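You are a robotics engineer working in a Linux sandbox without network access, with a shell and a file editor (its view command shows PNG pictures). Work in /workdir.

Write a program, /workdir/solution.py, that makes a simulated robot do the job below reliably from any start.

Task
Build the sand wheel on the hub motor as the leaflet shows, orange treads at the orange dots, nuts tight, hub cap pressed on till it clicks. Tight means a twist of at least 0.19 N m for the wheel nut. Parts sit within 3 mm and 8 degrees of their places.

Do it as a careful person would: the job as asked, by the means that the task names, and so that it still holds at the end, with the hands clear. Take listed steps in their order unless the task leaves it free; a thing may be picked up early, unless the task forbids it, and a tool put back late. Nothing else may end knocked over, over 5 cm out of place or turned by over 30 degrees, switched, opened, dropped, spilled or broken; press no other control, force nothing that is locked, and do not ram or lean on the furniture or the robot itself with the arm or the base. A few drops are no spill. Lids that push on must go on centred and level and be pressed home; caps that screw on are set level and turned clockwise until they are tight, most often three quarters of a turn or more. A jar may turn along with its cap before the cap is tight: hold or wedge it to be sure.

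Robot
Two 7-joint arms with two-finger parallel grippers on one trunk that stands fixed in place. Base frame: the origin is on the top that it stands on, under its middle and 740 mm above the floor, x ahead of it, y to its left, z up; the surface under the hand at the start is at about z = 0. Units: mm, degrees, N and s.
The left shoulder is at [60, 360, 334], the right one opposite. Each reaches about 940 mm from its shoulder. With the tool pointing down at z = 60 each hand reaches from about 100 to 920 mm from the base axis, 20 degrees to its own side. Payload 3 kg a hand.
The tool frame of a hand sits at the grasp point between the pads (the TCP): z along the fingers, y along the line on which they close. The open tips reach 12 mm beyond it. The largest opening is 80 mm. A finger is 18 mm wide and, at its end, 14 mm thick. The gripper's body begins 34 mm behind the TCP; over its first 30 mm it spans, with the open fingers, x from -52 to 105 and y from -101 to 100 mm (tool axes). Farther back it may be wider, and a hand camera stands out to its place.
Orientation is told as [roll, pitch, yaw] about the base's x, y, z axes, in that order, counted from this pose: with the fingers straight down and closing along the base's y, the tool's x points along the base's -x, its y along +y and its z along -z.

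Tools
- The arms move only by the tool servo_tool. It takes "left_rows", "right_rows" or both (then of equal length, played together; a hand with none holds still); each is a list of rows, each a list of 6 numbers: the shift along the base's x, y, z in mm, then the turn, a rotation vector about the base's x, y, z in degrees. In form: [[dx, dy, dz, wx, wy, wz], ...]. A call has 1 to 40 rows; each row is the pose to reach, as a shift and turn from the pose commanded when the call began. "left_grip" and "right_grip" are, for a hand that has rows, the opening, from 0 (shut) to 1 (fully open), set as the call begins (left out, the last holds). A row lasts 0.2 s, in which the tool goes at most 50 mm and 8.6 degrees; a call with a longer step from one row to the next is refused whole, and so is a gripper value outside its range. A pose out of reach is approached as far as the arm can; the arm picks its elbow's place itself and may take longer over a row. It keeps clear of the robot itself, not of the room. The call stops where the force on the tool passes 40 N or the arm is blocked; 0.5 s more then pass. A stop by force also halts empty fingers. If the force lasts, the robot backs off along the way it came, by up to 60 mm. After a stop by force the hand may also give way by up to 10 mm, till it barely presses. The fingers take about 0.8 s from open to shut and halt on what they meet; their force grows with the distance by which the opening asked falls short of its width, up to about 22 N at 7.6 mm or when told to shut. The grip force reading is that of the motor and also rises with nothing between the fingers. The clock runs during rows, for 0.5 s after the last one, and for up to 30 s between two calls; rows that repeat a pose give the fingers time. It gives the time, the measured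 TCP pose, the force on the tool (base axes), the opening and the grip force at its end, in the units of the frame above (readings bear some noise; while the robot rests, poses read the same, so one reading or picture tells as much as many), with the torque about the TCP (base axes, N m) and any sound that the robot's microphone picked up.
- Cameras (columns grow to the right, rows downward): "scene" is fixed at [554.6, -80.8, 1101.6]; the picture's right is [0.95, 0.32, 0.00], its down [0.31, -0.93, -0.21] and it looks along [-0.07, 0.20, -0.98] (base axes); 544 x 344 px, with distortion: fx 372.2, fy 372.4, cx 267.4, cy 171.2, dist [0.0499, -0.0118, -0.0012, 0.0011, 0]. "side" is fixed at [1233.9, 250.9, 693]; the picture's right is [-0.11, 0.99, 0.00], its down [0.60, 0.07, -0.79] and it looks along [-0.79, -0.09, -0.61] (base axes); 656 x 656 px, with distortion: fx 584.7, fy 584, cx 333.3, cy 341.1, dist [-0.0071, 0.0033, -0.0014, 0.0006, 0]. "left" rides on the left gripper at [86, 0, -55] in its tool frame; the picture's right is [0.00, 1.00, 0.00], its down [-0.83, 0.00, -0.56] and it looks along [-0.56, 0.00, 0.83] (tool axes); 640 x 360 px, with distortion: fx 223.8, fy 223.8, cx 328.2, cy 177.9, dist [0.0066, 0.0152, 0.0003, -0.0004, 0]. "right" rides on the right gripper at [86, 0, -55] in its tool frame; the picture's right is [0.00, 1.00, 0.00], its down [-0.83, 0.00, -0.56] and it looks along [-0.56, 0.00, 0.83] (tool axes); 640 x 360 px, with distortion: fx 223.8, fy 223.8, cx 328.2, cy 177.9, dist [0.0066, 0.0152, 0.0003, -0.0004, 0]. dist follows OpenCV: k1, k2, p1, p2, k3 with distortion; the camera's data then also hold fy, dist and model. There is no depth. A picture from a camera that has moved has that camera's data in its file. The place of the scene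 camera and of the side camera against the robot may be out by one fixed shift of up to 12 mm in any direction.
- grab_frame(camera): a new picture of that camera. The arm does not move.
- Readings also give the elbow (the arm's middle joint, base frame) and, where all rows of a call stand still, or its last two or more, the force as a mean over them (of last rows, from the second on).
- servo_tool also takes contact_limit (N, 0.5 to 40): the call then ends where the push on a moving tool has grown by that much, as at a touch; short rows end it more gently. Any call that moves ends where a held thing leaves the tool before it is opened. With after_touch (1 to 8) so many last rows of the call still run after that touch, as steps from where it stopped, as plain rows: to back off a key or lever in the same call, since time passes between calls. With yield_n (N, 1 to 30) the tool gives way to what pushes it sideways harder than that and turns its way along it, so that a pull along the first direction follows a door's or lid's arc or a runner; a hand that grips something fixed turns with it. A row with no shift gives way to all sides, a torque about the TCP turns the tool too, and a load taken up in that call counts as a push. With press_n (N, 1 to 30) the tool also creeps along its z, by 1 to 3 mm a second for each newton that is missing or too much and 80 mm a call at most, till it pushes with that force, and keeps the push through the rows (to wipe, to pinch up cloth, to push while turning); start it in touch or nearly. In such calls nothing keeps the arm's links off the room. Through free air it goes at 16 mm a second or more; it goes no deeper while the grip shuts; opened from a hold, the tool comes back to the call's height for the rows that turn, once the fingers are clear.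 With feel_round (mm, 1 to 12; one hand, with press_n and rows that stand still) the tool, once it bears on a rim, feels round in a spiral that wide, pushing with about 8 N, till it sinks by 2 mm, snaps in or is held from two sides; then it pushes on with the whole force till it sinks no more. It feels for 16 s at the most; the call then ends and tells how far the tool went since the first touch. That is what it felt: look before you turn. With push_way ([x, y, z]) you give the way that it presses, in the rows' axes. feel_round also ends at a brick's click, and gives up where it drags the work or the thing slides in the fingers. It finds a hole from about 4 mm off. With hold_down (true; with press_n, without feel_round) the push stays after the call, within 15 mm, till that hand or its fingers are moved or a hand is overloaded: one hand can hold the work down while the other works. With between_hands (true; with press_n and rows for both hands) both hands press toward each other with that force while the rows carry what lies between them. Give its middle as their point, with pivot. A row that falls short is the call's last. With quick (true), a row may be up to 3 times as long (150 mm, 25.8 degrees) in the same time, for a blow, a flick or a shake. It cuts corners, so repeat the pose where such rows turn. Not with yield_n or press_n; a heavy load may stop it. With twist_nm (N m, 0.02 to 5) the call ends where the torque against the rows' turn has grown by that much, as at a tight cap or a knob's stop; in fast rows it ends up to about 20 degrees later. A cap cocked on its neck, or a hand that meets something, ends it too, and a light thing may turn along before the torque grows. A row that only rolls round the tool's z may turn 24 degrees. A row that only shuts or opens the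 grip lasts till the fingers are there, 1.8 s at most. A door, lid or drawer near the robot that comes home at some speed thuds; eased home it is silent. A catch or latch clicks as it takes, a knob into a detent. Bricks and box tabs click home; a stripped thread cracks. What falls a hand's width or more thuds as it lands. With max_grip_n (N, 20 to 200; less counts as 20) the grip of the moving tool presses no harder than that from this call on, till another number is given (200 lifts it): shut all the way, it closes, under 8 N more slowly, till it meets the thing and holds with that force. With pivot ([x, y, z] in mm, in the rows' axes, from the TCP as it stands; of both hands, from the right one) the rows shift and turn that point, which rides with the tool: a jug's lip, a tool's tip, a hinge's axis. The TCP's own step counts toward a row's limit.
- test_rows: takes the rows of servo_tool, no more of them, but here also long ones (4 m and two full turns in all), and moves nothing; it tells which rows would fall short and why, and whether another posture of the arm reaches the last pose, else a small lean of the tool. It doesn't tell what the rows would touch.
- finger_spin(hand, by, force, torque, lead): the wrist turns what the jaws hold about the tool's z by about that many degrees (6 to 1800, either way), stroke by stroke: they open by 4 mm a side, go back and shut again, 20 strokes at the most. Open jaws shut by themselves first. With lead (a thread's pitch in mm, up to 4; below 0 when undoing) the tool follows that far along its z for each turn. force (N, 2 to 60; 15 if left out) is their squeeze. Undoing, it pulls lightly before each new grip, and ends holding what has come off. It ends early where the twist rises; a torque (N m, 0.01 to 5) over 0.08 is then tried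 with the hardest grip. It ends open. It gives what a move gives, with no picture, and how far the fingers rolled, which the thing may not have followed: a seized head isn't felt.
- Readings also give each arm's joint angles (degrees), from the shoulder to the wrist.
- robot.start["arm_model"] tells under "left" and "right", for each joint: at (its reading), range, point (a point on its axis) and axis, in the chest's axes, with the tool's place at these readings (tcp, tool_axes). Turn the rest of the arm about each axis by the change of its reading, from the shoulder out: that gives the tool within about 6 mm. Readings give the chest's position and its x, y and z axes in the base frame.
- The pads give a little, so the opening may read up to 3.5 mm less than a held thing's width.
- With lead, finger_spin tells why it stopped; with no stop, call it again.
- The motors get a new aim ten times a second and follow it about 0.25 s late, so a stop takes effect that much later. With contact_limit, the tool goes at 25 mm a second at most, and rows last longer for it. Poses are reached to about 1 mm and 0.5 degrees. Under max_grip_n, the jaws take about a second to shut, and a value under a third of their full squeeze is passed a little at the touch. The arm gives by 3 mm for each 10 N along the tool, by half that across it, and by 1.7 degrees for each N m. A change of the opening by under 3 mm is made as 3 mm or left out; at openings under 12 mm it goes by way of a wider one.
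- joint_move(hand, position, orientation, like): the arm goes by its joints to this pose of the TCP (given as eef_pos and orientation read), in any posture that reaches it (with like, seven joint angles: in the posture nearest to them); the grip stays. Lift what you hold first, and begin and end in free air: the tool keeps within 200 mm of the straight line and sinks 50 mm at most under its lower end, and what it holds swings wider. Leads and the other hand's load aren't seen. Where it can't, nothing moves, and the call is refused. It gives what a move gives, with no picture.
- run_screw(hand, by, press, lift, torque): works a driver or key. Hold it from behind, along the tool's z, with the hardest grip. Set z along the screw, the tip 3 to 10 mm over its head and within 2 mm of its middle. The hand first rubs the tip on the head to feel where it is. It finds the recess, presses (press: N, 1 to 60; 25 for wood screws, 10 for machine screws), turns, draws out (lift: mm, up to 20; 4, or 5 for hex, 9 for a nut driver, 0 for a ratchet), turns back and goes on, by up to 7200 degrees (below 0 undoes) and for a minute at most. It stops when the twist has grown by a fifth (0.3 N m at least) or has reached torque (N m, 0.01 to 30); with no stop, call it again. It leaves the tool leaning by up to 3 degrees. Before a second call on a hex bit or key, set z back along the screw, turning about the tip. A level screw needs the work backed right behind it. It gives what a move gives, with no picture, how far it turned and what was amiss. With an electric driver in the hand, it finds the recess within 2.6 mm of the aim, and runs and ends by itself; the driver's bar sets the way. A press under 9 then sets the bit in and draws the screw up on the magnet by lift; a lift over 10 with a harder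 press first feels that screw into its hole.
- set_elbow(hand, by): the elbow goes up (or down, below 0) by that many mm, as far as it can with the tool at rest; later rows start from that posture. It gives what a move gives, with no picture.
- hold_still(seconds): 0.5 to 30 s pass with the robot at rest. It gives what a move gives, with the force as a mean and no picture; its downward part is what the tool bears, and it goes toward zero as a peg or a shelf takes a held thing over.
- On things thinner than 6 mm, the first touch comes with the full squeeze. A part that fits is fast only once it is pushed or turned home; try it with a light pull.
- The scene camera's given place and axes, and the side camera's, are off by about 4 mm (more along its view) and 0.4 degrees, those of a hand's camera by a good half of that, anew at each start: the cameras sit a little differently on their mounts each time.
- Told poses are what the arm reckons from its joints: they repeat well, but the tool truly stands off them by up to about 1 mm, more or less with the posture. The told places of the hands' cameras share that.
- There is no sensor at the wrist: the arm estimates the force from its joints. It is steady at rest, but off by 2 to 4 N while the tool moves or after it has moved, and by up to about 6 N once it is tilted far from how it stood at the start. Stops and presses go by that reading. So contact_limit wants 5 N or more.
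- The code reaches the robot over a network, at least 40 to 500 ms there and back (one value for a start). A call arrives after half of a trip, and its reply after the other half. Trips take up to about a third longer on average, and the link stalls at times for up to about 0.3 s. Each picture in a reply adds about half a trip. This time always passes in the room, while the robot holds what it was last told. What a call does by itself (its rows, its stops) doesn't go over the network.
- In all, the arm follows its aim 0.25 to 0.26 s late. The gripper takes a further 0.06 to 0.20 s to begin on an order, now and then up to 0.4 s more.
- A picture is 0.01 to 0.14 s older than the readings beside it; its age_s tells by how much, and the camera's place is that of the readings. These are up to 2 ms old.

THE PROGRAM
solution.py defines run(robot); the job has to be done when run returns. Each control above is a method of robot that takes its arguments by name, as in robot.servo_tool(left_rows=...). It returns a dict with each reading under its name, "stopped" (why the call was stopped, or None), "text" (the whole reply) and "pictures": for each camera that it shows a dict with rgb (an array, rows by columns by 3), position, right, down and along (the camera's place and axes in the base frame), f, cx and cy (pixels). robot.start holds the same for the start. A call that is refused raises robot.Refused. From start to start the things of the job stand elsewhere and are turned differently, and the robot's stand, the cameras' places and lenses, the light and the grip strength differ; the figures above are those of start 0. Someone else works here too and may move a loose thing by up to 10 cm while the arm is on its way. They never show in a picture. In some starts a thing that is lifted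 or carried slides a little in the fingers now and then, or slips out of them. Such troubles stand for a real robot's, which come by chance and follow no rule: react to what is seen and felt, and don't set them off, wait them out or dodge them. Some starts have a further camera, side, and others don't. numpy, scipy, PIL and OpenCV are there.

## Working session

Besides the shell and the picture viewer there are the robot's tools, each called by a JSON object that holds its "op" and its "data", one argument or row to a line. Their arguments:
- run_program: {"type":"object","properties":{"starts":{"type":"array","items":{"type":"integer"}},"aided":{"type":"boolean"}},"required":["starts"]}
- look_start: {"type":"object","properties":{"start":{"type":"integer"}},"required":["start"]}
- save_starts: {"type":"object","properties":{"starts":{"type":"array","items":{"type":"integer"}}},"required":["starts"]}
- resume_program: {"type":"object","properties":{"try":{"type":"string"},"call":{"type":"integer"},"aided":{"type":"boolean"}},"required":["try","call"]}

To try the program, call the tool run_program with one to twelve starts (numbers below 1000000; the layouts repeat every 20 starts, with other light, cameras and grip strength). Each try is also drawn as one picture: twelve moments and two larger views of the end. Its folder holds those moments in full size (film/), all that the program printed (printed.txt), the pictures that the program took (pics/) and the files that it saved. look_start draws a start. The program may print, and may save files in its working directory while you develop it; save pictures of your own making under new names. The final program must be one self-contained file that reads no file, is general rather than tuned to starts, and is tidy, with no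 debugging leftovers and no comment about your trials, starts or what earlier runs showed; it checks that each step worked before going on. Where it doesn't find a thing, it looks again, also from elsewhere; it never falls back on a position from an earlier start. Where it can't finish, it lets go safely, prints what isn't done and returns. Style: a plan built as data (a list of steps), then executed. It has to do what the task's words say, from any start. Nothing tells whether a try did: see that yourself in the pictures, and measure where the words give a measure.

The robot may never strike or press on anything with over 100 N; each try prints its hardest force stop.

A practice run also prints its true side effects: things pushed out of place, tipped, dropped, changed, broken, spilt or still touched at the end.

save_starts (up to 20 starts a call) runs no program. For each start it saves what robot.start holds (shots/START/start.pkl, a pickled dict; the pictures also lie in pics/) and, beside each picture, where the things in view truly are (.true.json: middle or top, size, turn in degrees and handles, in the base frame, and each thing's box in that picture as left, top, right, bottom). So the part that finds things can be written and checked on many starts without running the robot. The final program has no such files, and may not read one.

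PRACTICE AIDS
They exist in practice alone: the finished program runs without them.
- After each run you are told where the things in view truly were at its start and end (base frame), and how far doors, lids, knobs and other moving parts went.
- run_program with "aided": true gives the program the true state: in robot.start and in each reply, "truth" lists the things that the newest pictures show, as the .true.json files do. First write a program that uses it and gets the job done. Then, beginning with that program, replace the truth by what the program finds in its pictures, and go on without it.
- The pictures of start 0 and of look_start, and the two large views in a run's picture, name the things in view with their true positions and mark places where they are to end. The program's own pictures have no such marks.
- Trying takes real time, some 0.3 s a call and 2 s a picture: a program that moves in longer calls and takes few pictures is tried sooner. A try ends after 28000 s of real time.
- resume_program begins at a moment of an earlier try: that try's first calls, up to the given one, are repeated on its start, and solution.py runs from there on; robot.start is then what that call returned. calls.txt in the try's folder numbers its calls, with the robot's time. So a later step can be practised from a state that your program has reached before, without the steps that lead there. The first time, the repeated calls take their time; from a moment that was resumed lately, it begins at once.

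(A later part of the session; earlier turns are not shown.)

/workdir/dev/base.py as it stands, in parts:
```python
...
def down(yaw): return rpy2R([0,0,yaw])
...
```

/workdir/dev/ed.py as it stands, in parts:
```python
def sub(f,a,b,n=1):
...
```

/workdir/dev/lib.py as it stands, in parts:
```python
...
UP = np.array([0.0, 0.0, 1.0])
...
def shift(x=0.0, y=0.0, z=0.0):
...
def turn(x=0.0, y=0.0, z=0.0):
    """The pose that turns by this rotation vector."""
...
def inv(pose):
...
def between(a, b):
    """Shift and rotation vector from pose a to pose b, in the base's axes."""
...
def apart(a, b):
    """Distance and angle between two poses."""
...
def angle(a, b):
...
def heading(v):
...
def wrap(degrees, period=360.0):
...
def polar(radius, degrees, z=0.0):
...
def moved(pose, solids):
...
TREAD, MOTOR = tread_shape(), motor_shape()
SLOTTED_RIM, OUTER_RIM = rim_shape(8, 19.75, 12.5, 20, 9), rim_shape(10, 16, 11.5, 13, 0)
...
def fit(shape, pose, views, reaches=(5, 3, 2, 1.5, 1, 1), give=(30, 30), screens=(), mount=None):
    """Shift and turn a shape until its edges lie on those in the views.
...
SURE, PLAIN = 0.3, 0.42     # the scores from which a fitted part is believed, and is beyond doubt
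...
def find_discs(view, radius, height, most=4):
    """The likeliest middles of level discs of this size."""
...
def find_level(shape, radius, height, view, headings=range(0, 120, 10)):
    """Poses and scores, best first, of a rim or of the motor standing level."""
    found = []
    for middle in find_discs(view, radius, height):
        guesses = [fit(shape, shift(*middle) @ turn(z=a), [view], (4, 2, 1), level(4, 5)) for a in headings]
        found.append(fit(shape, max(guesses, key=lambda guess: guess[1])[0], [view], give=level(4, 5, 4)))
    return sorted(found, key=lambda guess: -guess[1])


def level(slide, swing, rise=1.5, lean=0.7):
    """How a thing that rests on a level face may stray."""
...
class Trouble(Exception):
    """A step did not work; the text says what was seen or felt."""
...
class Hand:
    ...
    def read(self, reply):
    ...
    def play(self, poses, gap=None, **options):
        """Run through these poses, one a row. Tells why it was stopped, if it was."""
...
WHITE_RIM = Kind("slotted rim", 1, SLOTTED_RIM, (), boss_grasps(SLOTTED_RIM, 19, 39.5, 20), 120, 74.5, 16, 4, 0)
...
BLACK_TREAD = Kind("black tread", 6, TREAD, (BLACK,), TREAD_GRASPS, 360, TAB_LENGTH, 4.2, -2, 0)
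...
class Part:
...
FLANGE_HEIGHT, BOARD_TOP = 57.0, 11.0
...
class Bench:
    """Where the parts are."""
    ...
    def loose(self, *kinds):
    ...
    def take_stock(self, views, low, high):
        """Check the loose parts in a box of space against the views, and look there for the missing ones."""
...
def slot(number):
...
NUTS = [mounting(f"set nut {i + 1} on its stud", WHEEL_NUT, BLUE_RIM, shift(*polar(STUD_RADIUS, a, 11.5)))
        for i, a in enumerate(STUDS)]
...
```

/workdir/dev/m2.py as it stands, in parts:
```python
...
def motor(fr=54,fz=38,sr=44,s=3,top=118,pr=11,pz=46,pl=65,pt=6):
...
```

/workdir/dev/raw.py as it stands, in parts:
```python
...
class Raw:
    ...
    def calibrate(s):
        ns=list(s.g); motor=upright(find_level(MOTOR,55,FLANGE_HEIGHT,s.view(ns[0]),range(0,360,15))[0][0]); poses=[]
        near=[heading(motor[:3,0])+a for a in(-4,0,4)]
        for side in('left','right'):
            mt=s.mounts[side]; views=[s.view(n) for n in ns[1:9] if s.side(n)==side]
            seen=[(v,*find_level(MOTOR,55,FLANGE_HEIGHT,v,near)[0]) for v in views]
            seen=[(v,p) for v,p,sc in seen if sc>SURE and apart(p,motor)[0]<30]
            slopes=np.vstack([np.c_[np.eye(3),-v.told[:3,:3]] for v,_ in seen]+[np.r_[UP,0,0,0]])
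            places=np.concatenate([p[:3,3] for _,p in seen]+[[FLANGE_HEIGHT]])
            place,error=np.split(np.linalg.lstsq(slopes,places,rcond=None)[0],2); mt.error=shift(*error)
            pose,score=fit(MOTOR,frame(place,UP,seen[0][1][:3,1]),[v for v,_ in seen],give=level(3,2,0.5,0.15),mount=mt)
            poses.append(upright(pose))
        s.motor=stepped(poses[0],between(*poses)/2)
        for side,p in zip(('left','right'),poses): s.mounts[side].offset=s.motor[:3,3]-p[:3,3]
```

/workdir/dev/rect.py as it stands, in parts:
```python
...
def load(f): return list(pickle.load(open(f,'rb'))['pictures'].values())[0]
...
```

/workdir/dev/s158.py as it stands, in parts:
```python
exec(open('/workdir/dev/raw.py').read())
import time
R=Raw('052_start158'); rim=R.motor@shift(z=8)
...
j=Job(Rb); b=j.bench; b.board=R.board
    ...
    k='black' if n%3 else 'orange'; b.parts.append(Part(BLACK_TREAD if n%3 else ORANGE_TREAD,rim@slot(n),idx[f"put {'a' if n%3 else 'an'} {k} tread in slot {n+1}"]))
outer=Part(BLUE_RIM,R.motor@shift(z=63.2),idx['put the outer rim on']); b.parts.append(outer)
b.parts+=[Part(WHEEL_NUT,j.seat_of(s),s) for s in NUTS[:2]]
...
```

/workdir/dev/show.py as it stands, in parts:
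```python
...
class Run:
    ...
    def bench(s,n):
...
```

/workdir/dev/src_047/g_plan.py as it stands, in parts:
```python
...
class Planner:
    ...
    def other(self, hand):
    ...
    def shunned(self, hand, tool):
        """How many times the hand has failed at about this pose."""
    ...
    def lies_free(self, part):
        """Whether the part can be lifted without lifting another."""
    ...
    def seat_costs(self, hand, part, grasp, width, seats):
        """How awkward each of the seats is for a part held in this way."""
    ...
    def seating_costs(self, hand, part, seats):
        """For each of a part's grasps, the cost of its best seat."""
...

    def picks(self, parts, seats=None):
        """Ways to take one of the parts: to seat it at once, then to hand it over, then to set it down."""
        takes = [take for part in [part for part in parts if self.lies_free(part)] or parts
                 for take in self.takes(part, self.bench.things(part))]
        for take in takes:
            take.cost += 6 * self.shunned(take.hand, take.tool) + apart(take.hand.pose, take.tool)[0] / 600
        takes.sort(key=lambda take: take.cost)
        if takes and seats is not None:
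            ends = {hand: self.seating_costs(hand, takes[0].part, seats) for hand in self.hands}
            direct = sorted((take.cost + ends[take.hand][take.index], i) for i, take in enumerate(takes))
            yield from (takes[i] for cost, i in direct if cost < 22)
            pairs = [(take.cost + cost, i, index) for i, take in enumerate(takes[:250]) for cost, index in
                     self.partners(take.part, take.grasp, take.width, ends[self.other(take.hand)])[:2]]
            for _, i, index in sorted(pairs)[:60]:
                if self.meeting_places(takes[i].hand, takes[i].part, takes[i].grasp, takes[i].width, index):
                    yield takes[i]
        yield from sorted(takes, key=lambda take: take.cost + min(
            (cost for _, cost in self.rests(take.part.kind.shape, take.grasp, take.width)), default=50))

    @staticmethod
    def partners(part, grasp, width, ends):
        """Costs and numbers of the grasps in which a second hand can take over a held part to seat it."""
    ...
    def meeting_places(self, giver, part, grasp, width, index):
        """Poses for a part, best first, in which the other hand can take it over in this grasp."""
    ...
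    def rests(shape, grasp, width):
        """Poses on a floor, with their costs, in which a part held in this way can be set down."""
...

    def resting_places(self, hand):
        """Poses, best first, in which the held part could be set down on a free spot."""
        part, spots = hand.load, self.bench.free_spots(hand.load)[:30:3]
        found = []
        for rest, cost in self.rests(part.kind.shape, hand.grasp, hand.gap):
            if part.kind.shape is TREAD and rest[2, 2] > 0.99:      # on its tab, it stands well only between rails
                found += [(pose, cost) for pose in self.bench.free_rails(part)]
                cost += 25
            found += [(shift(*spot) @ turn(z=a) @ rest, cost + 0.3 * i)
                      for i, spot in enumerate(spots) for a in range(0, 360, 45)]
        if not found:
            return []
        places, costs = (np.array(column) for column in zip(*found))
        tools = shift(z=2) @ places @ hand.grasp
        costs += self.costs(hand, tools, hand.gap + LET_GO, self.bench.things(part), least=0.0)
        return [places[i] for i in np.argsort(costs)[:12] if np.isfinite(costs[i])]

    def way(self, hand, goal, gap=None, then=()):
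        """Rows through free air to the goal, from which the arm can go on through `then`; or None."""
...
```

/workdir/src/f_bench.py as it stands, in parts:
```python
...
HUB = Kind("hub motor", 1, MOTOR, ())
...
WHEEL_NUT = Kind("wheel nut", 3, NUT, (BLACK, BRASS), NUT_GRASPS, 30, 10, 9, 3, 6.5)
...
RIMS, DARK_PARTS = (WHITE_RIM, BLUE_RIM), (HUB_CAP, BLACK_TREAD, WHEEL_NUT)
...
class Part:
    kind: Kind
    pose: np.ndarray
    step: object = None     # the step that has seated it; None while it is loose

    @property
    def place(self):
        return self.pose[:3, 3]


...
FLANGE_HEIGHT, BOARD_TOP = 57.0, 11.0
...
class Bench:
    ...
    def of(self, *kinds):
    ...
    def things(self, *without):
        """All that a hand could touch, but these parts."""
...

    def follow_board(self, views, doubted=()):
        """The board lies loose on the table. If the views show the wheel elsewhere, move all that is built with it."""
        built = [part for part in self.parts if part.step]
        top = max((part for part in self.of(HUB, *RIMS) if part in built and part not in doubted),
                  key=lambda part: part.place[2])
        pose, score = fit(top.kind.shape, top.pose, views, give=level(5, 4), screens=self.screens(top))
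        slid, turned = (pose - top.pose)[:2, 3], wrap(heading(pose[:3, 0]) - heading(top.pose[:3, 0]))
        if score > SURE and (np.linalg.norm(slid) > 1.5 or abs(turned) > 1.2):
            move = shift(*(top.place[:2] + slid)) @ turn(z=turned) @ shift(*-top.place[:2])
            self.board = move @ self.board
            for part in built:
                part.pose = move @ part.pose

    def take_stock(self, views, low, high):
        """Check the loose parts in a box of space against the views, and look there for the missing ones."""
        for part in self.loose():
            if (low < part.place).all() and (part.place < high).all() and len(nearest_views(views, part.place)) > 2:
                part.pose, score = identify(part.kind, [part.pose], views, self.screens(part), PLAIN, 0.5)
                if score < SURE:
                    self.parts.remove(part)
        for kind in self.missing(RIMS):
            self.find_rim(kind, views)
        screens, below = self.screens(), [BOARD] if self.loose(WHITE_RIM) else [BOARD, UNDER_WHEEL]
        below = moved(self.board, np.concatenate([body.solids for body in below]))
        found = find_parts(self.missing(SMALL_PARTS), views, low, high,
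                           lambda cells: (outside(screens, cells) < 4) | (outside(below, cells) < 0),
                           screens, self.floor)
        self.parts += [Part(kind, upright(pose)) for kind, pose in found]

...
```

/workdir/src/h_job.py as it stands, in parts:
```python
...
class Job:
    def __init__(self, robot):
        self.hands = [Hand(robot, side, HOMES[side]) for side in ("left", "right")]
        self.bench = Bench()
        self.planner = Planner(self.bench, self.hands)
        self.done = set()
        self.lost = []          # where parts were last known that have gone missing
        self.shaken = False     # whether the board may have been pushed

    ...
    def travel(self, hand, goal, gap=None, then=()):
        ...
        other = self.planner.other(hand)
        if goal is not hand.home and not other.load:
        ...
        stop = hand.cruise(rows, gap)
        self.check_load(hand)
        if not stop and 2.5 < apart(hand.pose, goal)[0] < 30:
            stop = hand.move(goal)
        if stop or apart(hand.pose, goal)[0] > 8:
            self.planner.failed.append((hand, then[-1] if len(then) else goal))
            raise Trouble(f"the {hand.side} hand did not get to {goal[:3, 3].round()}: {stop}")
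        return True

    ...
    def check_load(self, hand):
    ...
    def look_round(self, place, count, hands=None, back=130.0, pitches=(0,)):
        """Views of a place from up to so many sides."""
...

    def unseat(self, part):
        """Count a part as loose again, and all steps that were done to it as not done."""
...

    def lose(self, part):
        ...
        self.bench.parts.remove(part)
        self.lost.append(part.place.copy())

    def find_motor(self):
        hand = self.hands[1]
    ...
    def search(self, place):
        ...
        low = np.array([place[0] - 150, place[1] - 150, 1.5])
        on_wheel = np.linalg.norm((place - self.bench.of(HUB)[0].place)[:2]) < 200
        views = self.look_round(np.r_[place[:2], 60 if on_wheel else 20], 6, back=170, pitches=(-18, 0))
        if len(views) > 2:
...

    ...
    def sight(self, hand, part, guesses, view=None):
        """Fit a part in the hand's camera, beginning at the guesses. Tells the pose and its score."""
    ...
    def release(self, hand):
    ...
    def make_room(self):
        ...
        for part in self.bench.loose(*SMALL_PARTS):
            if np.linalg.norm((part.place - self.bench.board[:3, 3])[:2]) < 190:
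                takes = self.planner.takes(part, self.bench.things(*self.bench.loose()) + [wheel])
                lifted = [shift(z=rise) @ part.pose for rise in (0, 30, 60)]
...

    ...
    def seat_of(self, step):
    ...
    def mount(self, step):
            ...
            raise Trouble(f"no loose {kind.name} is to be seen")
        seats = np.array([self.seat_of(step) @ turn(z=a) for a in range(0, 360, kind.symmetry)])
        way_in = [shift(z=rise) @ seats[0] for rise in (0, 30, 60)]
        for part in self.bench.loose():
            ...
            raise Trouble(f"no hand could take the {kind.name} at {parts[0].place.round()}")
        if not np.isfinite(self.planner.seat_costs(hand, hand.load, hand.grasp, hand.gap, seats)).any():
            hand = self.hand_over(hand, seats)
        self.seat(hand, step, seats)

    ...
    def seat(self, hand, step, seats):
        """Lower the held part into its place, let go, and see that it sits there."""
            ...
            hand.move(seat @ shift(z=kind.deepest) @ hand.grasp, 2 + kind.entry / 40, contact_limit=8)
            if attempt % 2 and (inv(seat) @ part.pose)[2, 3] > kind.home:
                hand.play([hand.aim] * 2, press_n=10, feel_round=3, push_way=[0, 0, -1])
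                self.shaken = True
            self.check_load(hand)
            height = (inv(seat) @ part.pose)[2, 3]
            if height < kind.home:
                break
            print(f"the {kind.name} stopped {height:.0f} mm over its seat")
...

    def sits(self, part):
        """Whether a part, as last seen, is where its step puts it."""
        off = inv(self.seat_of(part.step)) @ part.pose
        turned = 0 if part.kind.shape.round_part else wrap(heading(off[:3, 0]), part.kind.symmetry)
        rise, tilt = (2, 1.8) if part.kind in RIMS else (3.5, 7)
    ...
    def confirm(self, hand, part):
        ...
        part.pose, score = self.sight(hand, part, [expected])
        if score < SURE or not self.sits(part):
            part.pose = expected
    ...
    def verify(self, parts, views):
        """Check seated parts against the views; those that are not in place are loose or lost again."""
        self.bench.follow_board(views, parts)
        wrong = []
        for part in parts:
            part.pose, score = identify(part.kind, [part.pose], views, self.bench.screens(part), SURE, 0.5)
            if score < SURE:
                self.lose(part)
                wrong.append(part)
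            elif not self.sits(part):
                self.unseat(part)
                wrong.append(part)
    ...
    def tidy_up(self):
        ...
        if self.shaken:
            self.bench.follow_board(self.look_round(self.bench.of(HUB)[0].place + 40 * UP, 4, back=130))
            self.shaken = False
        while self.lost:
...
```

```bash
cd /workdir; cp -r src dev/src_052; cat dev/ed.py; cat > /tmp/e.py <<'E'
import sys; sys.path.insert(0,'/workdir/dev'); from ed import sub
B,P,J='/workdir/src/f_bench.py','/workdir/src/g_plan.py','/workdir/src/h_job.py'
sub(B,'''    step: object = None     # the step that has seated it; None while it is loose
''','''    step: object = None         # the step that has seated it; None while it is loose
    seats: np.ndarray = None    # where it was last to be seated
''')
s=open(B).read(); a=s.index('    def follow_board'); b=s.index('    def take_stock')
s=s[:a]+'''    def follow_wheel(self, views, doubted=()):
        """The motor stands loose on the board. If the views show it elsewhere, move all that is built on it along.

        Tells whether they show it at all."""
        built = [part for part in self.parts if part.step]
        top = max((part for part in self.of(HUB, *RIMS) if part in built and part not in doubted),
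                  key=lambda part: part.place[2])
        shape, screens, facing = top.kind.shape, self.screens(top), heading(top.pose[:3, 0])
        pose, score = fit(shape, top.pose, views, give=level(5, 4), screens=screens)
        for view in views:
            if score > SURE:
                break
            for guess, _ in find_level(shape, top.place[2], view, facing + np.arange(-30, 31, 10))[:1]:
                guess, rival = fit(shape, guess, views, give=level(5, 4))
                if rival > SURE and np.all(np.less(apart(guess, top.pose), (130, 40))):
                    pose, score = guess, rival
        slid, turned = (pose - top.pose)[:2, 3], wrap(heading(pose[:3, 0]) - facing)
        if score > SURE and (np.linalg.norm(slid) > 1.5 or abs(turned) > 1.2):
            move = shift(*(top.place[:2] + slid)) @ turn(z=turned) @ shift(*-top.place[:2])
            for part in built:
                part.pose = move @ part.pose
        return score > SURE

'''+s[b:]
open(B,'w').write(s)
sub(P,'''    def picks(self, parts, seats=None):
        """Ways to take one of the parts: to seat it at once, then to hand it over, then to set it down."""
        takes = [take for part in [part for part in parts if self.lies_free(part)] or parts
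                 for take in self.takes(part, self.bench.things(part))]
        for take in takes:
            take.cost += 6 * self.shunned(take.hand, take.tool) + apart(take.hand.pose, take.tool)[0] / 600
        takes.sort(key=lambda take: take.cost)
        if takes and seats is not None:
            ends = {hand: self.seating_costs(hand, takes[0].part, seats) for hand in self.hands}
            direct = sorted((take.cost + ends[take.hand][take.index], i) for i, take in enumerate(takes))
            yield from (takes[i] for cost, i in direct if cost < 22)
            pairs = [(take.cost + cost, i, index) for i, take in enumerate(takes[:250]) for cost, index in
                     self.partners(take.part, take.grasp, take.width, ends[self.other(take.hand)])[:2]]
            for _, i, index in sorted(pairs)[:60]:
                if self.meeting_places(takes[i].hand, takes[i].part, takes[i].grasp, takes[i].width, index):
                    yield takes[i]
        yield from sorted(takes, key=lambda take: take.cost + min(
            (cost for _, cost in self.rests(take.part.kind.shape, take.grasp, take.width)), default=50))
''','''    def leading(self, takes, seats):
        """Those of the takes that lead to one of the seats: at once, then by way of the other hand."""
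        if not takes or seats is None:
            return
        takes = sorted(takes, key=lambda take: take.cost)
        ends = {hand: self.seating_costs(hand, takes[0].part, seats) for hand in self.hands}
        direct = sorted((take.cost + ends[take.hand][take.index], i) for i, take in enumerate(takes))
        yield from (takes[i] for cost, i in direct if cost < 22)
        pairs = [(take.cost + cost, i, index) for i, take in enumerate(takes[:250]) for cost, index in
                 self.partners(take.part, take.grasp, take.width, ends[self.other(take.hand)])[:2]]
        for _, i, index in sorted(pairs)[:60]:
            if self.meeting_places(takes[i].hand, takes[i].part, takes[i].grasp, takes[i].width, index):
                yield takes[i]

    def picks(self, parts, seats=None):
        """Ways to take one of the parts: to seat it, or else to set it down."""
        takes = [take for part in [part for part in parts if self.lies_free(part)] or parts
                 for take in self.takes(part, self.bench.things(part))]
        for take in takes:
            take.cost += 6 * self.shunned(take.hand, take.tool) + apart(take.hand.pose, take.tool)[0] / 600
        yield from self.leading(takes, seats)
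        yield from sorted(takes, key=lambda take: take.cost + min(
            (cost for _, cost in self.rests(take.part.kind.shape, take.grasp, take.width)), default=50))
''')
sub(P,'''    def resting_places(self, hand):
        """Poses, best first, in which the held part could be set down on a free spot."""
''','''    def promises(self, part, place):
        """Whether a held part, once it rests in this pose, could be taken so that it gets to its seat."""
        held, part.pose = part.pose, place
        found = part.seats is None or any(self.leading(self.takes(part, self.bench.things(part)), part.seats))
        part.pose = held
        return found

    def resting_places(self, hand):
        """Poses, best first, in which the held part could be set down on a free spot."""
''')
sub(P,'''        if not found:
            return []
        places, costs =''','''        if not found:
            return
        places, costs =''')
sub(P,'''        return [places[i] for i in np.argsort(costs)[:12] if np.isfinite(costs[i])]

    def way(''','''        able, poor = [i for i in np.argsort(costs)[:24] if np.isfinite(costs[i])], []
        for i in sorted(able, key=lambda i: costs[i] + 6 * self.shunned(hand, tools[i])):
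            if len(poor) >= 12 or self.promises(part, places[i]):
                yield places[i]
            else:
                poor.append(places[i])
        yield from poor

    def way(''')
sub(J,'self.shaken = False     # whether the board may have been pushed','self.shaken = False     # whether the wheel may have been pushed')
sub(J,'''        self.lost.append(part.place.copy())
''','''        self.lost.append(part.place.copy())
        self.shaken |= self.at_wheel(part.place, 95) and part.place[2] > FLANGE_HEIGHT
''')
sub(J,'''    def unseat(self, part):''','''    def at_wheel(self, place, within):
        return np.linalg.norm((place - self.bench.of(HUB)[0].place)[:2]) < within

    def unseat(self, part):''')
sub(J,'''        on_wheel = np.linalg.norm((place - self.bench.of(HUB)[0].place)[:2]) < 200
''','''        on_wheel = self.at_wheel(place, 200)
''')
sub(J,'''            if np.linalg.norm((part.place - self.bench.board[:3, 3])[:2]) < 190:
''','''            if self.at_wheel(part.place, 190):
''')
sub(J,'''                self.check_load(hand)
                self.release(hand)
                part.pose, score = self.sight(hand, part, [place])
''','''                self.check_load(hand)
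                if part.seats is not None:      # this grasp has not got it there
                    self.planner.failed.append((hand, hand.pose))
                self.release(hand)
                part.pose, score = self.sight(hand, part, [place])
''')
sub(J,'''        seats = np.array([self.seat_of(step) @ turn(z=a) for a in range(0, 360, kind.symmetry)])
''','''        for part in parts:
            if self.sits(part, step):       # it has stayed there, and may be fast: it is not pulled at
                part.step = step
                self.verify([part], self.look_round(part.place, 3, back=110))
                return
        seats = np.array([self.seat_of(step) @ turn(z=a) for a in range(0, 360, kind.symmetry)])
''')
sub(J,'''        if not np.isfinite(self.planner.seat_costs(hand, hand.load, hand.grasp, hand.gap, seats)).any():
            hand = self.hand_over''','''        hand.load.seats = seats
        if not np.isfinite(self.planner.seat_costs(hand, hand.load, hand.grasp, hand.gap, seats)).any():
            hand = self.hand_over''')
sub(J,'''            if attempt % 2 and (inv(seat) @ part.pose)[2, 3] > kind.home:
                hand.play([hand.aim] * 2, press_n=10, feel_round=3, push_way=[0, 0, -1])
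                self.shaken = True
            self.check_load(hand)
            height = (inv(seat) @ part.pose)[2, 3]
            if height < kind.home:
''','''            home = kind.home
            if attempt % 2 and (inv(seat) @ part.pose)[2, 3] > home:
                felt = hand.play([hand.aim] * 2, press_n=10, feel_round=3, push_way=[0, 0, -1])
                self.shaken = True
                if kind is WHEEL_NUT and "it sank" in str(felt):    # surer than the height in the fingers
                    home += 4
            self.check_load(hand)
            height = (inv(seat) @ part.pose)[2, 3]
            if height < home:
''')
sub(J,'''    def sits(self, part):
        """Whether a part, as last seen, is where its step puts it."""
        off = inv(self.seat_of(part.step)) @ part.pose
''','''    def sits(self, part, step):
        """Whether a part, as last seen, is where a step puts it."""
        off = inv(self.seat_of(step)) @ part.pose
''')
sub(J,'if score < SURE or not self.sits(part):','if score < SURE or not self.sits(part, part.step):')
sub(J,'elif not self.sits(part):','elif not self.sits(part, part.step):')
sub(J,'self.bench.follow_board(views, parts)','self.bench.follow_wheel(views, parts)')
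sub(J,'''            self.bench.follow_board(self.look_round(self.bench.of(HUB)[0].place + 40 * UP, 4, back=130))
''','''            if not self.bench.follow_wheel(self.look_round(self.bench.of(HUB)[0].place + 40 * UP, 4, back=130)):
                raise Trouble("the wheel is not seen to stand level near its place")
''')
E
python3 /tmp/e.py; grep -n "find_level(" src/*.py; grep -n "^MOTOR\|^SLOTTED_RIM\|^OUTER_RIM\|^TREAD\b" src/b_shapes.py; sed -n 128,160p src/b_shapes.py
```

```text
def sub(f,a,b,n=1):
    p='/workdir/'+f; s=open(p).read(); assert s.count(a)>=1,(f,a); assert n==0 or s.count(a)==n,(f,a,s.count(a)); open(p,'w').write(s.replace(a,b))
src/d_find.py:67:def find_level(shape, radius, height, view, headings=range(0, 120, 10)):
src/f_bench.py:211:            guesses = [pose for pose, _ in find_level(kind.shape, 82, BOARD_TOP + 9, view)
src/h_job.py:102:                pose, score = find_level(MOTOR, 55, FLANGE_HEIGHT, self.look(hand), range(0, 360, 15))[0]
src/h_job.py:115:            seen = [(view, *find_level(MOTOR, 55, FLANGE_HEIGHT, view, near)[0]) for view in views]
236:TREAD, MOTOR = tread_shape(), motor_shape()
237:SLOTTED_RIM, OUTER_RIM = rim_shape(8, 19.75, 12.5, 20, 9), rim_shape(10, 16, 11.5, 13, 0)
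                              body.gaps(back[k], other.dots, enough)], 0)
    return gaps


class Shape(Body):
    """A part as its edges, which the cameras see, and as convex blocks, which fill it.

    rests are its own directions that may point up as it lies about, each with a cost for setting it
    down so; twins are the turns after which it looks much the same."""

    def __init__(self, edges, blocks, rests=((UP, 0),), twins=(), round_part=False, skin=None):
        self.points, self.tangents, self.one, self.other = np.concatenate(edges).transpose(1, 0, 2)
        self.sharp = np.sum(self.one * self.other, 1) < 0.85
        super().__init__(blocks, spaced(self.points, 5))
        self.rests, self.twins, self.round_part = rests, twins, round_part
        self.radius = np.linalg.norm(np.vstack(blocks), axis=1).max()
        self.corners = spaced(self.points[self.sharp], self.radius / 4)
        self.pitch = self.radius / 14
        span = np.arange(-14, 14.5) * self.pitch
        cells = np.stack(np.meshgrid(span, span, span), -1).reshape(-1, 3)
        depth = outside(self.solids, cells)
        self.filling = cells[depth < 0]
        self.skin = spaced(cells[(depth < -0.8) & (depth > -2.4)], 4) if skin is None else skin

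    def resting(self, up):
        """Its pose on the floor z = 0, with this direction of its own pointing up."""
        pose = inv(frame(np.zeros(3), up, [0.3, 0.5, 0.81]))
        return shift(z=-(self.points @ unit(up)).min()) @ pose

    def density(self, spread):
        """How full the space round its middle is, under a bell of this width."""
        bell = np.exp(-0.5 * np.sum((self.filling / spread) ** 2, 1))
        return bell.sum() * (self.pitch / spread / np.sqrt(2 * np.pi)) ** 3Traceback (most recent call last):
  File "/tmp/e.py", line 3, in <module>
    sub(B,'''    step: object = None     # the step that has seated it; None while it is loose
    ~~~^^^^^^^^^^^^^^^^^^^^^^^^^^^^^^^^^^^^^^^^^^^^^^^^^^^^^^^^^^^^^^^^^^^^^^^^^^^^^^^^^^^^^^^
    ''','''    step: object = None         # the step that has seated it; None while it is loose
    ^^^^^^^^^^^^^^^^^^^^^^^^^^^^^^^^^^^^^^^^^^^^^^^^^^^^^^^^^^^^^^^^^^^^^^^^^^^^^^^^^^^^^^^^^^^^
        seats: np.ndarray = None    # where it was last to be seated
        ^^^^^^^^^^^^^^^^^^^^^^^^^^^^^^^^^^^^^^^^^^^^^^^^^^^^^^^^^^^^
    ''')
    ^^^^
  File "/workdir/dev/ed.py", line 2, in sub
    p='/workdir/'+f; s=open(p).read(); assert s.count(a)>=1,(f,a); assert n==0 or s.count(a)==n,(f,a,s.count(a)); open(p,'w').write(s.replace(a,b))
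                       ~~~~^^^
FileNotFoundError: [Errno 2] No such file or directory: '/workdir//workdir/src/f_bench.py'
```

```bash
cd /workdir; sed -i "s#B,P,J='/workdir/src/f_bench.py','/workdir/src/g_plan.py','/workdir/src/h_job.py'#B,P,J='src/f_bench.py','src/g_plan.py','src/h_job.py'#" /tmp/e.py; cat >> /tmp/e.py <<'E'
D='src/d_find.py'
sub(D,'def find_level(shape, radius, height, view,','def find_level(shape, height, view,')
sub(D,'for middle in find_discs(view, radius, height):','for middle in find_discs(view, 55 if shape is MOTOR else 82, height):')
sub(B,'find_level(kind.shape, 82, BOARD_TOP','find_level(kind.shape, BOARD_TOP')
sub(J,'find_level(MOTOR, 55, FLANGE','find_level(MOTOR, FLANGE',2)
sub('dev/raw.py','find_level(MOTOR,55,','find_level(MOTOR,',2)
E
python3 /tmp/e.py; cat src/[a-z]_*.py > dev/lib.py; python3 -m pyflakes dev/lib.py 2>&1 | head; awk 'length>120{print FILENAME": "FNR}' src/*.py
cat > /tmp/x.py <<'E'
exec(open('/workdir/dev/s158.py').read())
P0={p:p.pose.copy() for p in b.parts}
for ns,ms in (([858,861,864,867],[870,873,876,879,883,886]),([898,901,905,908],[898,901,905,908,912,915]),([927,930,933,936],[927,930,933,936,940,943])):
    t=time.time(); print(b.follow_wheel([R.view(n) for n in ns]),outer.place,heading(outer.pose[:3,0]),round(time.time()-t,1))
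    V=[R.view(n) for n in ms]; place=j.seat_of(NUTS[2])[:3,3]; low=np.array([place[0]-150,place[1]-150,1.5])
    b.take_stock(V,low,low+[300,300,180])
    for p in b.loose(WHEEL_NUT): print('  ',between(j.seat_of(NUTS[2]),p.pose),angle(p.pose[:3,2],UP),[j.sits(p,s) for s in NUTS])
    p=b.loose(WHEEL_NUT)[0]; p.step=NUTS[2]; j.verify([p],V[::2]); print('  verified',between(j.seat_of(NUTS[2]),p.pose)); b.parts.remove(p)
E
time python3 /tmp/x.py
cat > /tmp/x2.py <<'E'
exec(open('/workdir/dev/s154.py').read())
for part in (A,B):
    tk=min(P.takes(part,b.things(part)),key=lambda t:t.cost); h=tk.hand; h.load,h.grasp,h.gap=part,tk.grasp,tk.width; part.seats=seats
    t=time.time()
    for i,place in zip(range(8),P.resting_places(h)): print(place[:3,3],place[2,:3],round(heading(place[:3,2])),round(time.time()-t,1))
    h.load=None
E
time python3 /tmp/x2.py
```

```text
python3.13: No module named pyflakes
True [450.9  30.4 120.1] 95.07862717270098 0.6
   [ -0.1  -0.1   1.1   0.    0.  -66.5] 0.00011459347208369784 [np.False_, np.False_, np.True_]
  verified [  0.1  -0.    1.1  -0.5   0.8 -66. ]
True [439.4  71.  120.1] 94.44349308707062 0.6
   [-0.3  0.1  1.   0.   0.  38.8] 0.00011459347208369784 [np.False_, np.False_, np.True_]
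  verified [-0.3  0.1  1.  -0.1  0.7 38.9]
True [480.7  65.9 120.1] 101.17899913262059 0.7
   [-0.8 -0.2  1.1  0.   0.  86.3] 0.00011459347208369784 [np.False_, np.False_, np.True_]
  verified [-0.7 -0.   1.1  0.2  1.  86.3]
[690.2 265.2  10.5] [1. 0. 0.] -13 1.1
[690.2 265.2  10.5] [1. 0. 0.] 32 2.2
[690.2 265.2  10.5] [1. 0. 0.] -58 3.2
[690.2 265.2  10.5] [1. 0. 0.] 77 4.0
[690.2 265.2  10.5] [1. 0. 0.] 122 4.9
[690.  -79.8  21.5] [1. 0. 0.] -58 6.8
[690.  -79.8  21.5] [1. 0. 0.] 32 7.9
[720.  -79.8  21.5] [1. 0. 0.] -13 8.8
[630.2 265.2  17.3] [-1.  0.  0.] 148 1.1
[630.2 265.2  17.3] [-1.  0.  0.] -167 2.2
[630.2 265.2  17.3] [-1.  0.  0.] -122 3.3
[630.2 265.2  17.3] [-1.  0.  0.] -77 4.2
[630.2 265.2  17.3] [-1.  0.  0.] 103 5.2
[630.2 265.2  17.3] [-1.  0.  0.] -32 6.3
[690.2 265.2  17.3] [-1.  0.  0.] -77 7.3
[690.2 265.2  17.3] [-1.  0.  0.] -122 8.2
real	0m17.771s
user	0m17.691s
sys	0m0.269s

real	0m19.460s
user	0m19.418s
sys	0m0.084s
```

```bash
cd /workdir; sed -i 's#outer=Part(BLUE_RIM,R.motor@shift(z=63.2),#outer=Part(BLUE_RIM,R.motor@shift(z=63.2)@turn(z=120),#' dev/s158.py; sed -i 's#^P0=.*#print([j.seat_of(s)[:3,3] for s in NUTS])#' /tmp/x.py; python3 /tmp/x.py
cat > /tmp/x3.py <<'E'
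exec(open('/workdir/dev/raw.py').read())
# follow scores with the slotted rim on top, 9 treads in: the check_treads views
for run in sys.argv[1:]:
    R=Raw(run); rim=R.motor@shift(z=8); b=Bench(); b.board=R.board
    b.parts=[Part(HUB,R.motor,'fixed'),Part(WHITE_RIM,rim,1)]+[Part(BLACK_TREAD,rim@slot(n),1) for n in range(9)]
    G=[(n,json.load(open(p+'.json'))) for n,p in R.g.items()]
    ok=[n for n,jj in G if abs(np.linalg.norm(np.array(jj['position'][:2])-R.motor[:2,3])-86)<6 and abs(jj['position'][2]-(65+30+130+55))<6]
    ok=ok[:4]; V=[R.view(n) for n in ok]
    if not V: print(run,'none'); continue
    top=b.parts[1]
    s=[fit(SLOTTED_RIM,rim@turn(z=a),V,give=level(5,4),screens=b.screens(top))[1] for a in(0,)]
    s1=[round(fit(SLOTTED_RIM,rim,[v],give=level(5,4),screens=b.screens(top))[1],2) for v in V]
    for p in b.parts: p.pose=shift(25,-15)@p.pose
    f=b.follow_wheel(V)
    print(run,ok,np.round(s,2),s1,'displaced:',f,between(rim,top.pose))
E
time python3 /tmp/x3.py 052_start148 052_start149 052_start150 052_start151 052_start152 052_start153 052_start155 052_start156 052_start157 052_start158 052_start159
```

```text
[array([411.7, -12.2, 131.6]), array([487.9, -12.3, 131.6]), array([449.8,  53.7, 131.6])]
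True [450.9  30.4 120.1] -144.93218119363496 0.7
   [  -0.3   -0.3    7.2   -0.    -0.  -104.8] 0.00011459347208369784 [np.False_, np.False_, np.True_]
  verified [  -0.    -0.2    7.3   -0.9   -0.1 -104.4]
True [439.4  71.  120.1] -145.5535952193176 0.7
   [ -0.4   0.    7.    0.    0.  161.9] 0.00011459347208369784 [np.False_, np.False_, np.True_]
  verified [ -0.4  -0.1   7.    1.    0.6 162.1]
True [480.7  65.9 120.1] -138.785732798441 0.7
   [-0.4 -0.1  7.1  0.   0.  -9.6] 0.00011459347208369784 [np.False_, np.False_, np.True_]
  verified [ -0.4  -0.1   7.   -0.5   0.9 -10.1]
052_start148 [299, 303, 306, 309] [0.6] [np.float64(0.64), np.float64(0.6), np.float64(0.61), np.float64(0.66)] displaced: True [-0.   0.2  0.   0.   0.  -0.5]
052_start149 [443, 446, 449, 452] [0.6] [np.float64(0.62), np.float64(0.64), np.float64(0.65), np.float64(0.67)] displaced: False [ 25. -15.   0.   0.   0.   0.]
052_start150 [468, 471, 474, 477] [0.6] [np.float64(0.63), np.float64(0.6), np.float64(0.64), np.float64(0.65)] displaced: False [ 25. -15.   0.   0.   0.   0.]
052_start151 [380, 383, 386, 389] [0.6] [np.float64(0.62), np.float64(0.6), np.float64(0.6), np.float64(0.63)] displaced: False [ 25. -15.   0.   0.   0.   0.]
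052_start152 [525, 528, 531, 534] [0.6] [np.float64(0.56), np.float64(0.57), np.float64(0.59), np.float64(0.61)] displaced: False [ 25. -15.   0.   0.   0.   0.]
052_start153 [215, 393, 396, 399] [0.6] [np.float64(0.5), np.float64(0.58), np.float64(0.57), np.float64(0.6)] displaced: False [ 25. -15.   0.   0.   0.   0.]
052_start155 [471, 474, 477, 480] [0.6] [np.float64(0.62), np.float64(0.61), np.float64(0.63), np.float64(0.63)] displaced: False [ 25. -15.   0.   0.   0.   0.]
052_start156 [267, 270, 273, 277] [0.6] [np.float64(0.6), np.float64(0.57), np.float64(0.59), np.float64(0.61)] displaced: True [-0.2  0.   0.   0.   0.   0. ]
052_start157 [288, 292, 295, 298] [0.6] [np.float64(0.63), np.float64(0.6), np.float64(0.62), np.float64(0.65)] displaced: False [ 25. -15.   0.   0.   0.   0.]
052_start158 [520, 523, 526, 529] [0.6] [np.float64(0.63), np.float64(0.64), np.float64(0.64), np.float64(0.65)] displaced: False [ 25. -15.   0.   0.   0.   0.]
052_start159 [439, 443, 446, 449] [0.6] [np.float64(0.58), np.float64(0.59), np.float64(0.6), np.float64(0.62)] displaced: False [ 25. -15.   0.   0.   0.   0.]
real	1m1.787s
user	1m1.481s
sys	0m0.306s
```

```bash
cd /workdir; cat > /tmp/e.py <<'E'
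import sys; sys.path.insert(0,'/workdir/dev'); from ed import sub
B='src/f_bench.py'
sub(B,'''        for view in views:
            if score > SURE:
                break
            for guess, _ in find_level(shape, top.place[2], view, facing + np.arange(-30, 31, 10))[:1]:
                guess, rival = fit(shape, guess, views, give=level(5, 4))
                if rival > SURE and np.all(np.less(apart(guess, top.pose), (130, 40))):
                    pose, score = guess, rival
''','''        for view in views if score < SURE else []:
            for guess, _ in find_level(shape, top.place[2], view, facing + np.arange(-30, 31, 10)):
                guess, rival = fit(shape, guess, views, give=level(5, 4), screens=moved(guess @ inv(top.pose), screens))
                if rival > max(score, PLAIN) and np.all(np.less(apart(guess, top.pose), (130, 40))):
                    pose, score = guess, rival
''')
E
python3 /tmp/e.py; cat src/[a-z]_*.py > dev/lib.py;  awk 'length>120{print FILENAME": "FNR}' src/*.py; (python3 /tmp/x.py > /tmp/o1.txt &) ; time python3 /tmp/x3.py 052_start148 052_start149 052_start150 052_start151 052_start152 052_start153 052_start155 052_start156 052_start157 052_start158 052_start159 | sed 's/np.float64//g'; cat /tmp/o1.txt
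```

```text
052_start148 [299, 303, 306, 309] [0.6] [(0.64), (0.6), (0.61), (0.66)] displaced: True [-0.   0.1  0.   0.   0.  -0.4]
052_start149 [443, 446, 449, 452] [0.6] [(0.62), (0.64), (0.65), (0.67)] displaced: False [ 25. -15.   0.   0.   0.   0.]
052_start150 [468, 471, 474, 477] [0.6] [(0.63), (0.6), (0.64), (0.65)] displaced: False [ 25. -15.   0.   0.   0.   0.]
052_start151 [380, 383, 386, 389] [0.6] [(0.62), (0.6), (0.6), (0.63)] displaced: False [ 25. -15.   0.   0.   0.   0.]
052_start152 [525, 528, 531, 534] [0.6] [(0.56), (0.57), (0.59), (0.61)] displaced: False [ 25. -15.   0.   0.   0.   0.]
052_start153 [215, 393, 396, 399] [0.6] [(0.5), (0.58), (0.57), (0.6)] displaced: False [ 25. -15.   0.   0.   0.   0.]
052_start155 [471, 474, 477, 480] [0.6] [(0.62), (0.61), (0.63), (0.63)] displaced: False [ 25. -15.   0.   0.   0.   0.]
052_start156 [267, 270, 273, 277] [0.6] [(0.6), (0.57), (0.59), (0.61)] displaced: True [-0.2 -0.   0.   0.   0.   0.1]
052_start157 [288, 292, 295, 298] [0.6] [(0.63), (0.6), (0.62), (0.65)] displaced: False [ 25. -15.   0.   0.   0.   0.]
052_start158 [520, 523, 526, 529] [0.6] [(0.63), (0.64), (0.64), (0.65)] displaced: False [ 25. -15.   0.   0.   0.   0.]
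052_start159 [439, 443, 446, 449] [0.6] [(0.58), (0.59), (0.6), (0.62)] displaced: False [ 25. -15.   0.   0.   0.   0.]
[array([411.7, -12.2, 131.6]), array([487.9, -12.3, 131.6]), array([449.8,  53.7, 131.6])]
True [450.9  30.4 120.1] -144.9410571817328 5.4
   [  -0.3   -0.3    7.2   -0.    -0.  -105.6] 0.00011459347208369784 [np.False_, np.False_, np.True_]
  verified [  -0.1   -0.2    7.3   -0.9   -0.1 -105.3]
True [439.4  71.  120.1] -145.5532509302387 5.4
   [ -0.4   0.    7.    0.    0.  162. ] 0.00011459347208369784 [np.False_, np.False_, np.True_]
  verified [ -0.4  -0.1   7.1   1.    0.7 162. ]
True [480.7  65.9 120.1] -138.85561455061082 5.5
   [-0.5 -0.1  7.1  0.   0.  83.2] 0.00011459347208369784 [np.False_, np.False_, np.True_]
  verified [-0.4 -0.1  7.   0.3  1.1 82.5]
real	1m27.815s
user	1m27.604s
sys	0m0.272s
```

```bash
cd /workdir; cat > /tmp/x4.py <<'E'
exec(open('/workdir/dev/raw.py').read())
R=Raw('052_start149'); rim=R.motor@shift(z=8); b=Bench()
b.parts=[Part(HUB,R.motor,'fixed'),Part(WHITE_RIM,rim,1)]+[Part(BLACK_TREAD,rim@slot(n),1) for n in range(9)]
V=[R.view(n) for n in (443,446,449,452)]; sc=b.screens(b.parts[1])
for v in V:
    print((find_discs(v,82,rim[2,3])-rim[:3,3])[:,:2].round().tolist(),[(between(rim,p)[[0,1,2,5]].round().tolist(),round(float(s),2)) for p,s in find_level(SLOTTED_RIM,rim[2,3],v,heading(rim[:3,0])+np.arange(-30,31,10))[:2]])
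for d in (4,6,8,10,12):
    print(d,[round(float(fit(SLOTTED_RIM,shift(*polar(d,a))@rim@turn(z=t),V,give=level(5,4),screens=moved(shift(*polar(d,a)),sc))[1]),2) for a in(0,130,250) for t in(0,6)])
t=time.time() if 'time' in dir() else 0
import time; t=time.time(); fit(SLOTTED_RIM,rim,V,give=level(5,4),screens=sc); print(time.time()-t)
E
python3 /tmp/x4.py; python3 dev/mont.py runs/052_start149/pics 2 0.9 443_right.png 446_right.png 2>/dev/null || python3 dev/mont.py runs/052_start149/pics 2 0.9 443_left.png 446_left.png
```

```text
[[-22.0, -14.0], [-204.0, -18.0], [32.0, -218.0], [-4.0, 20.0]] [([-21.0, -13.0, 2.0, 9.0], 0.33), ([-206.0, -17.0, 0.0, -9.0], 0.23)]
[[14.0, -22.0], [368.0, 96.0], [-234.0, -16.0], [60.0, -200.0]] [([14.0, -21.0, 1.0, -30.0], 0.36), ([368.0, 95.0, -0.0, 20.0], 0.26)]
[[24.0, 14.0], [406.0, 86.0], [386.0, 86.0], [364.0, 246.0]] [([22.0, 14.0, 2.0, 0.0], 0.37), ([404.0, 87.0, 1.0, -10.0], 0.33)]
[[-14.0, 24.0], [-222.0, -46.0], [-318.0, 268.0], [-220.0, 376.0]] [([-13.0, 22.0, 1.0, 0.0], 0.36), ([-218.0, 375.0, -1.0, 31.0], 0.22)]
4 [0.63, 0.63, 0.61, 0.61, 0.61, 0.61]
6 [0.6, 0.6, 0.58, 0.23, 0.32, 0.24]
8 [0.23, 0.24, 0.25, 0.24, 0.25, 0.25]
10 [0.23, 0.25, 0.25, 0.25, 0.26, 0.25]
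12 [0.21, 0.2, 0.24, 0.22, 0.22, 0.2]
0.2677316665649414
```

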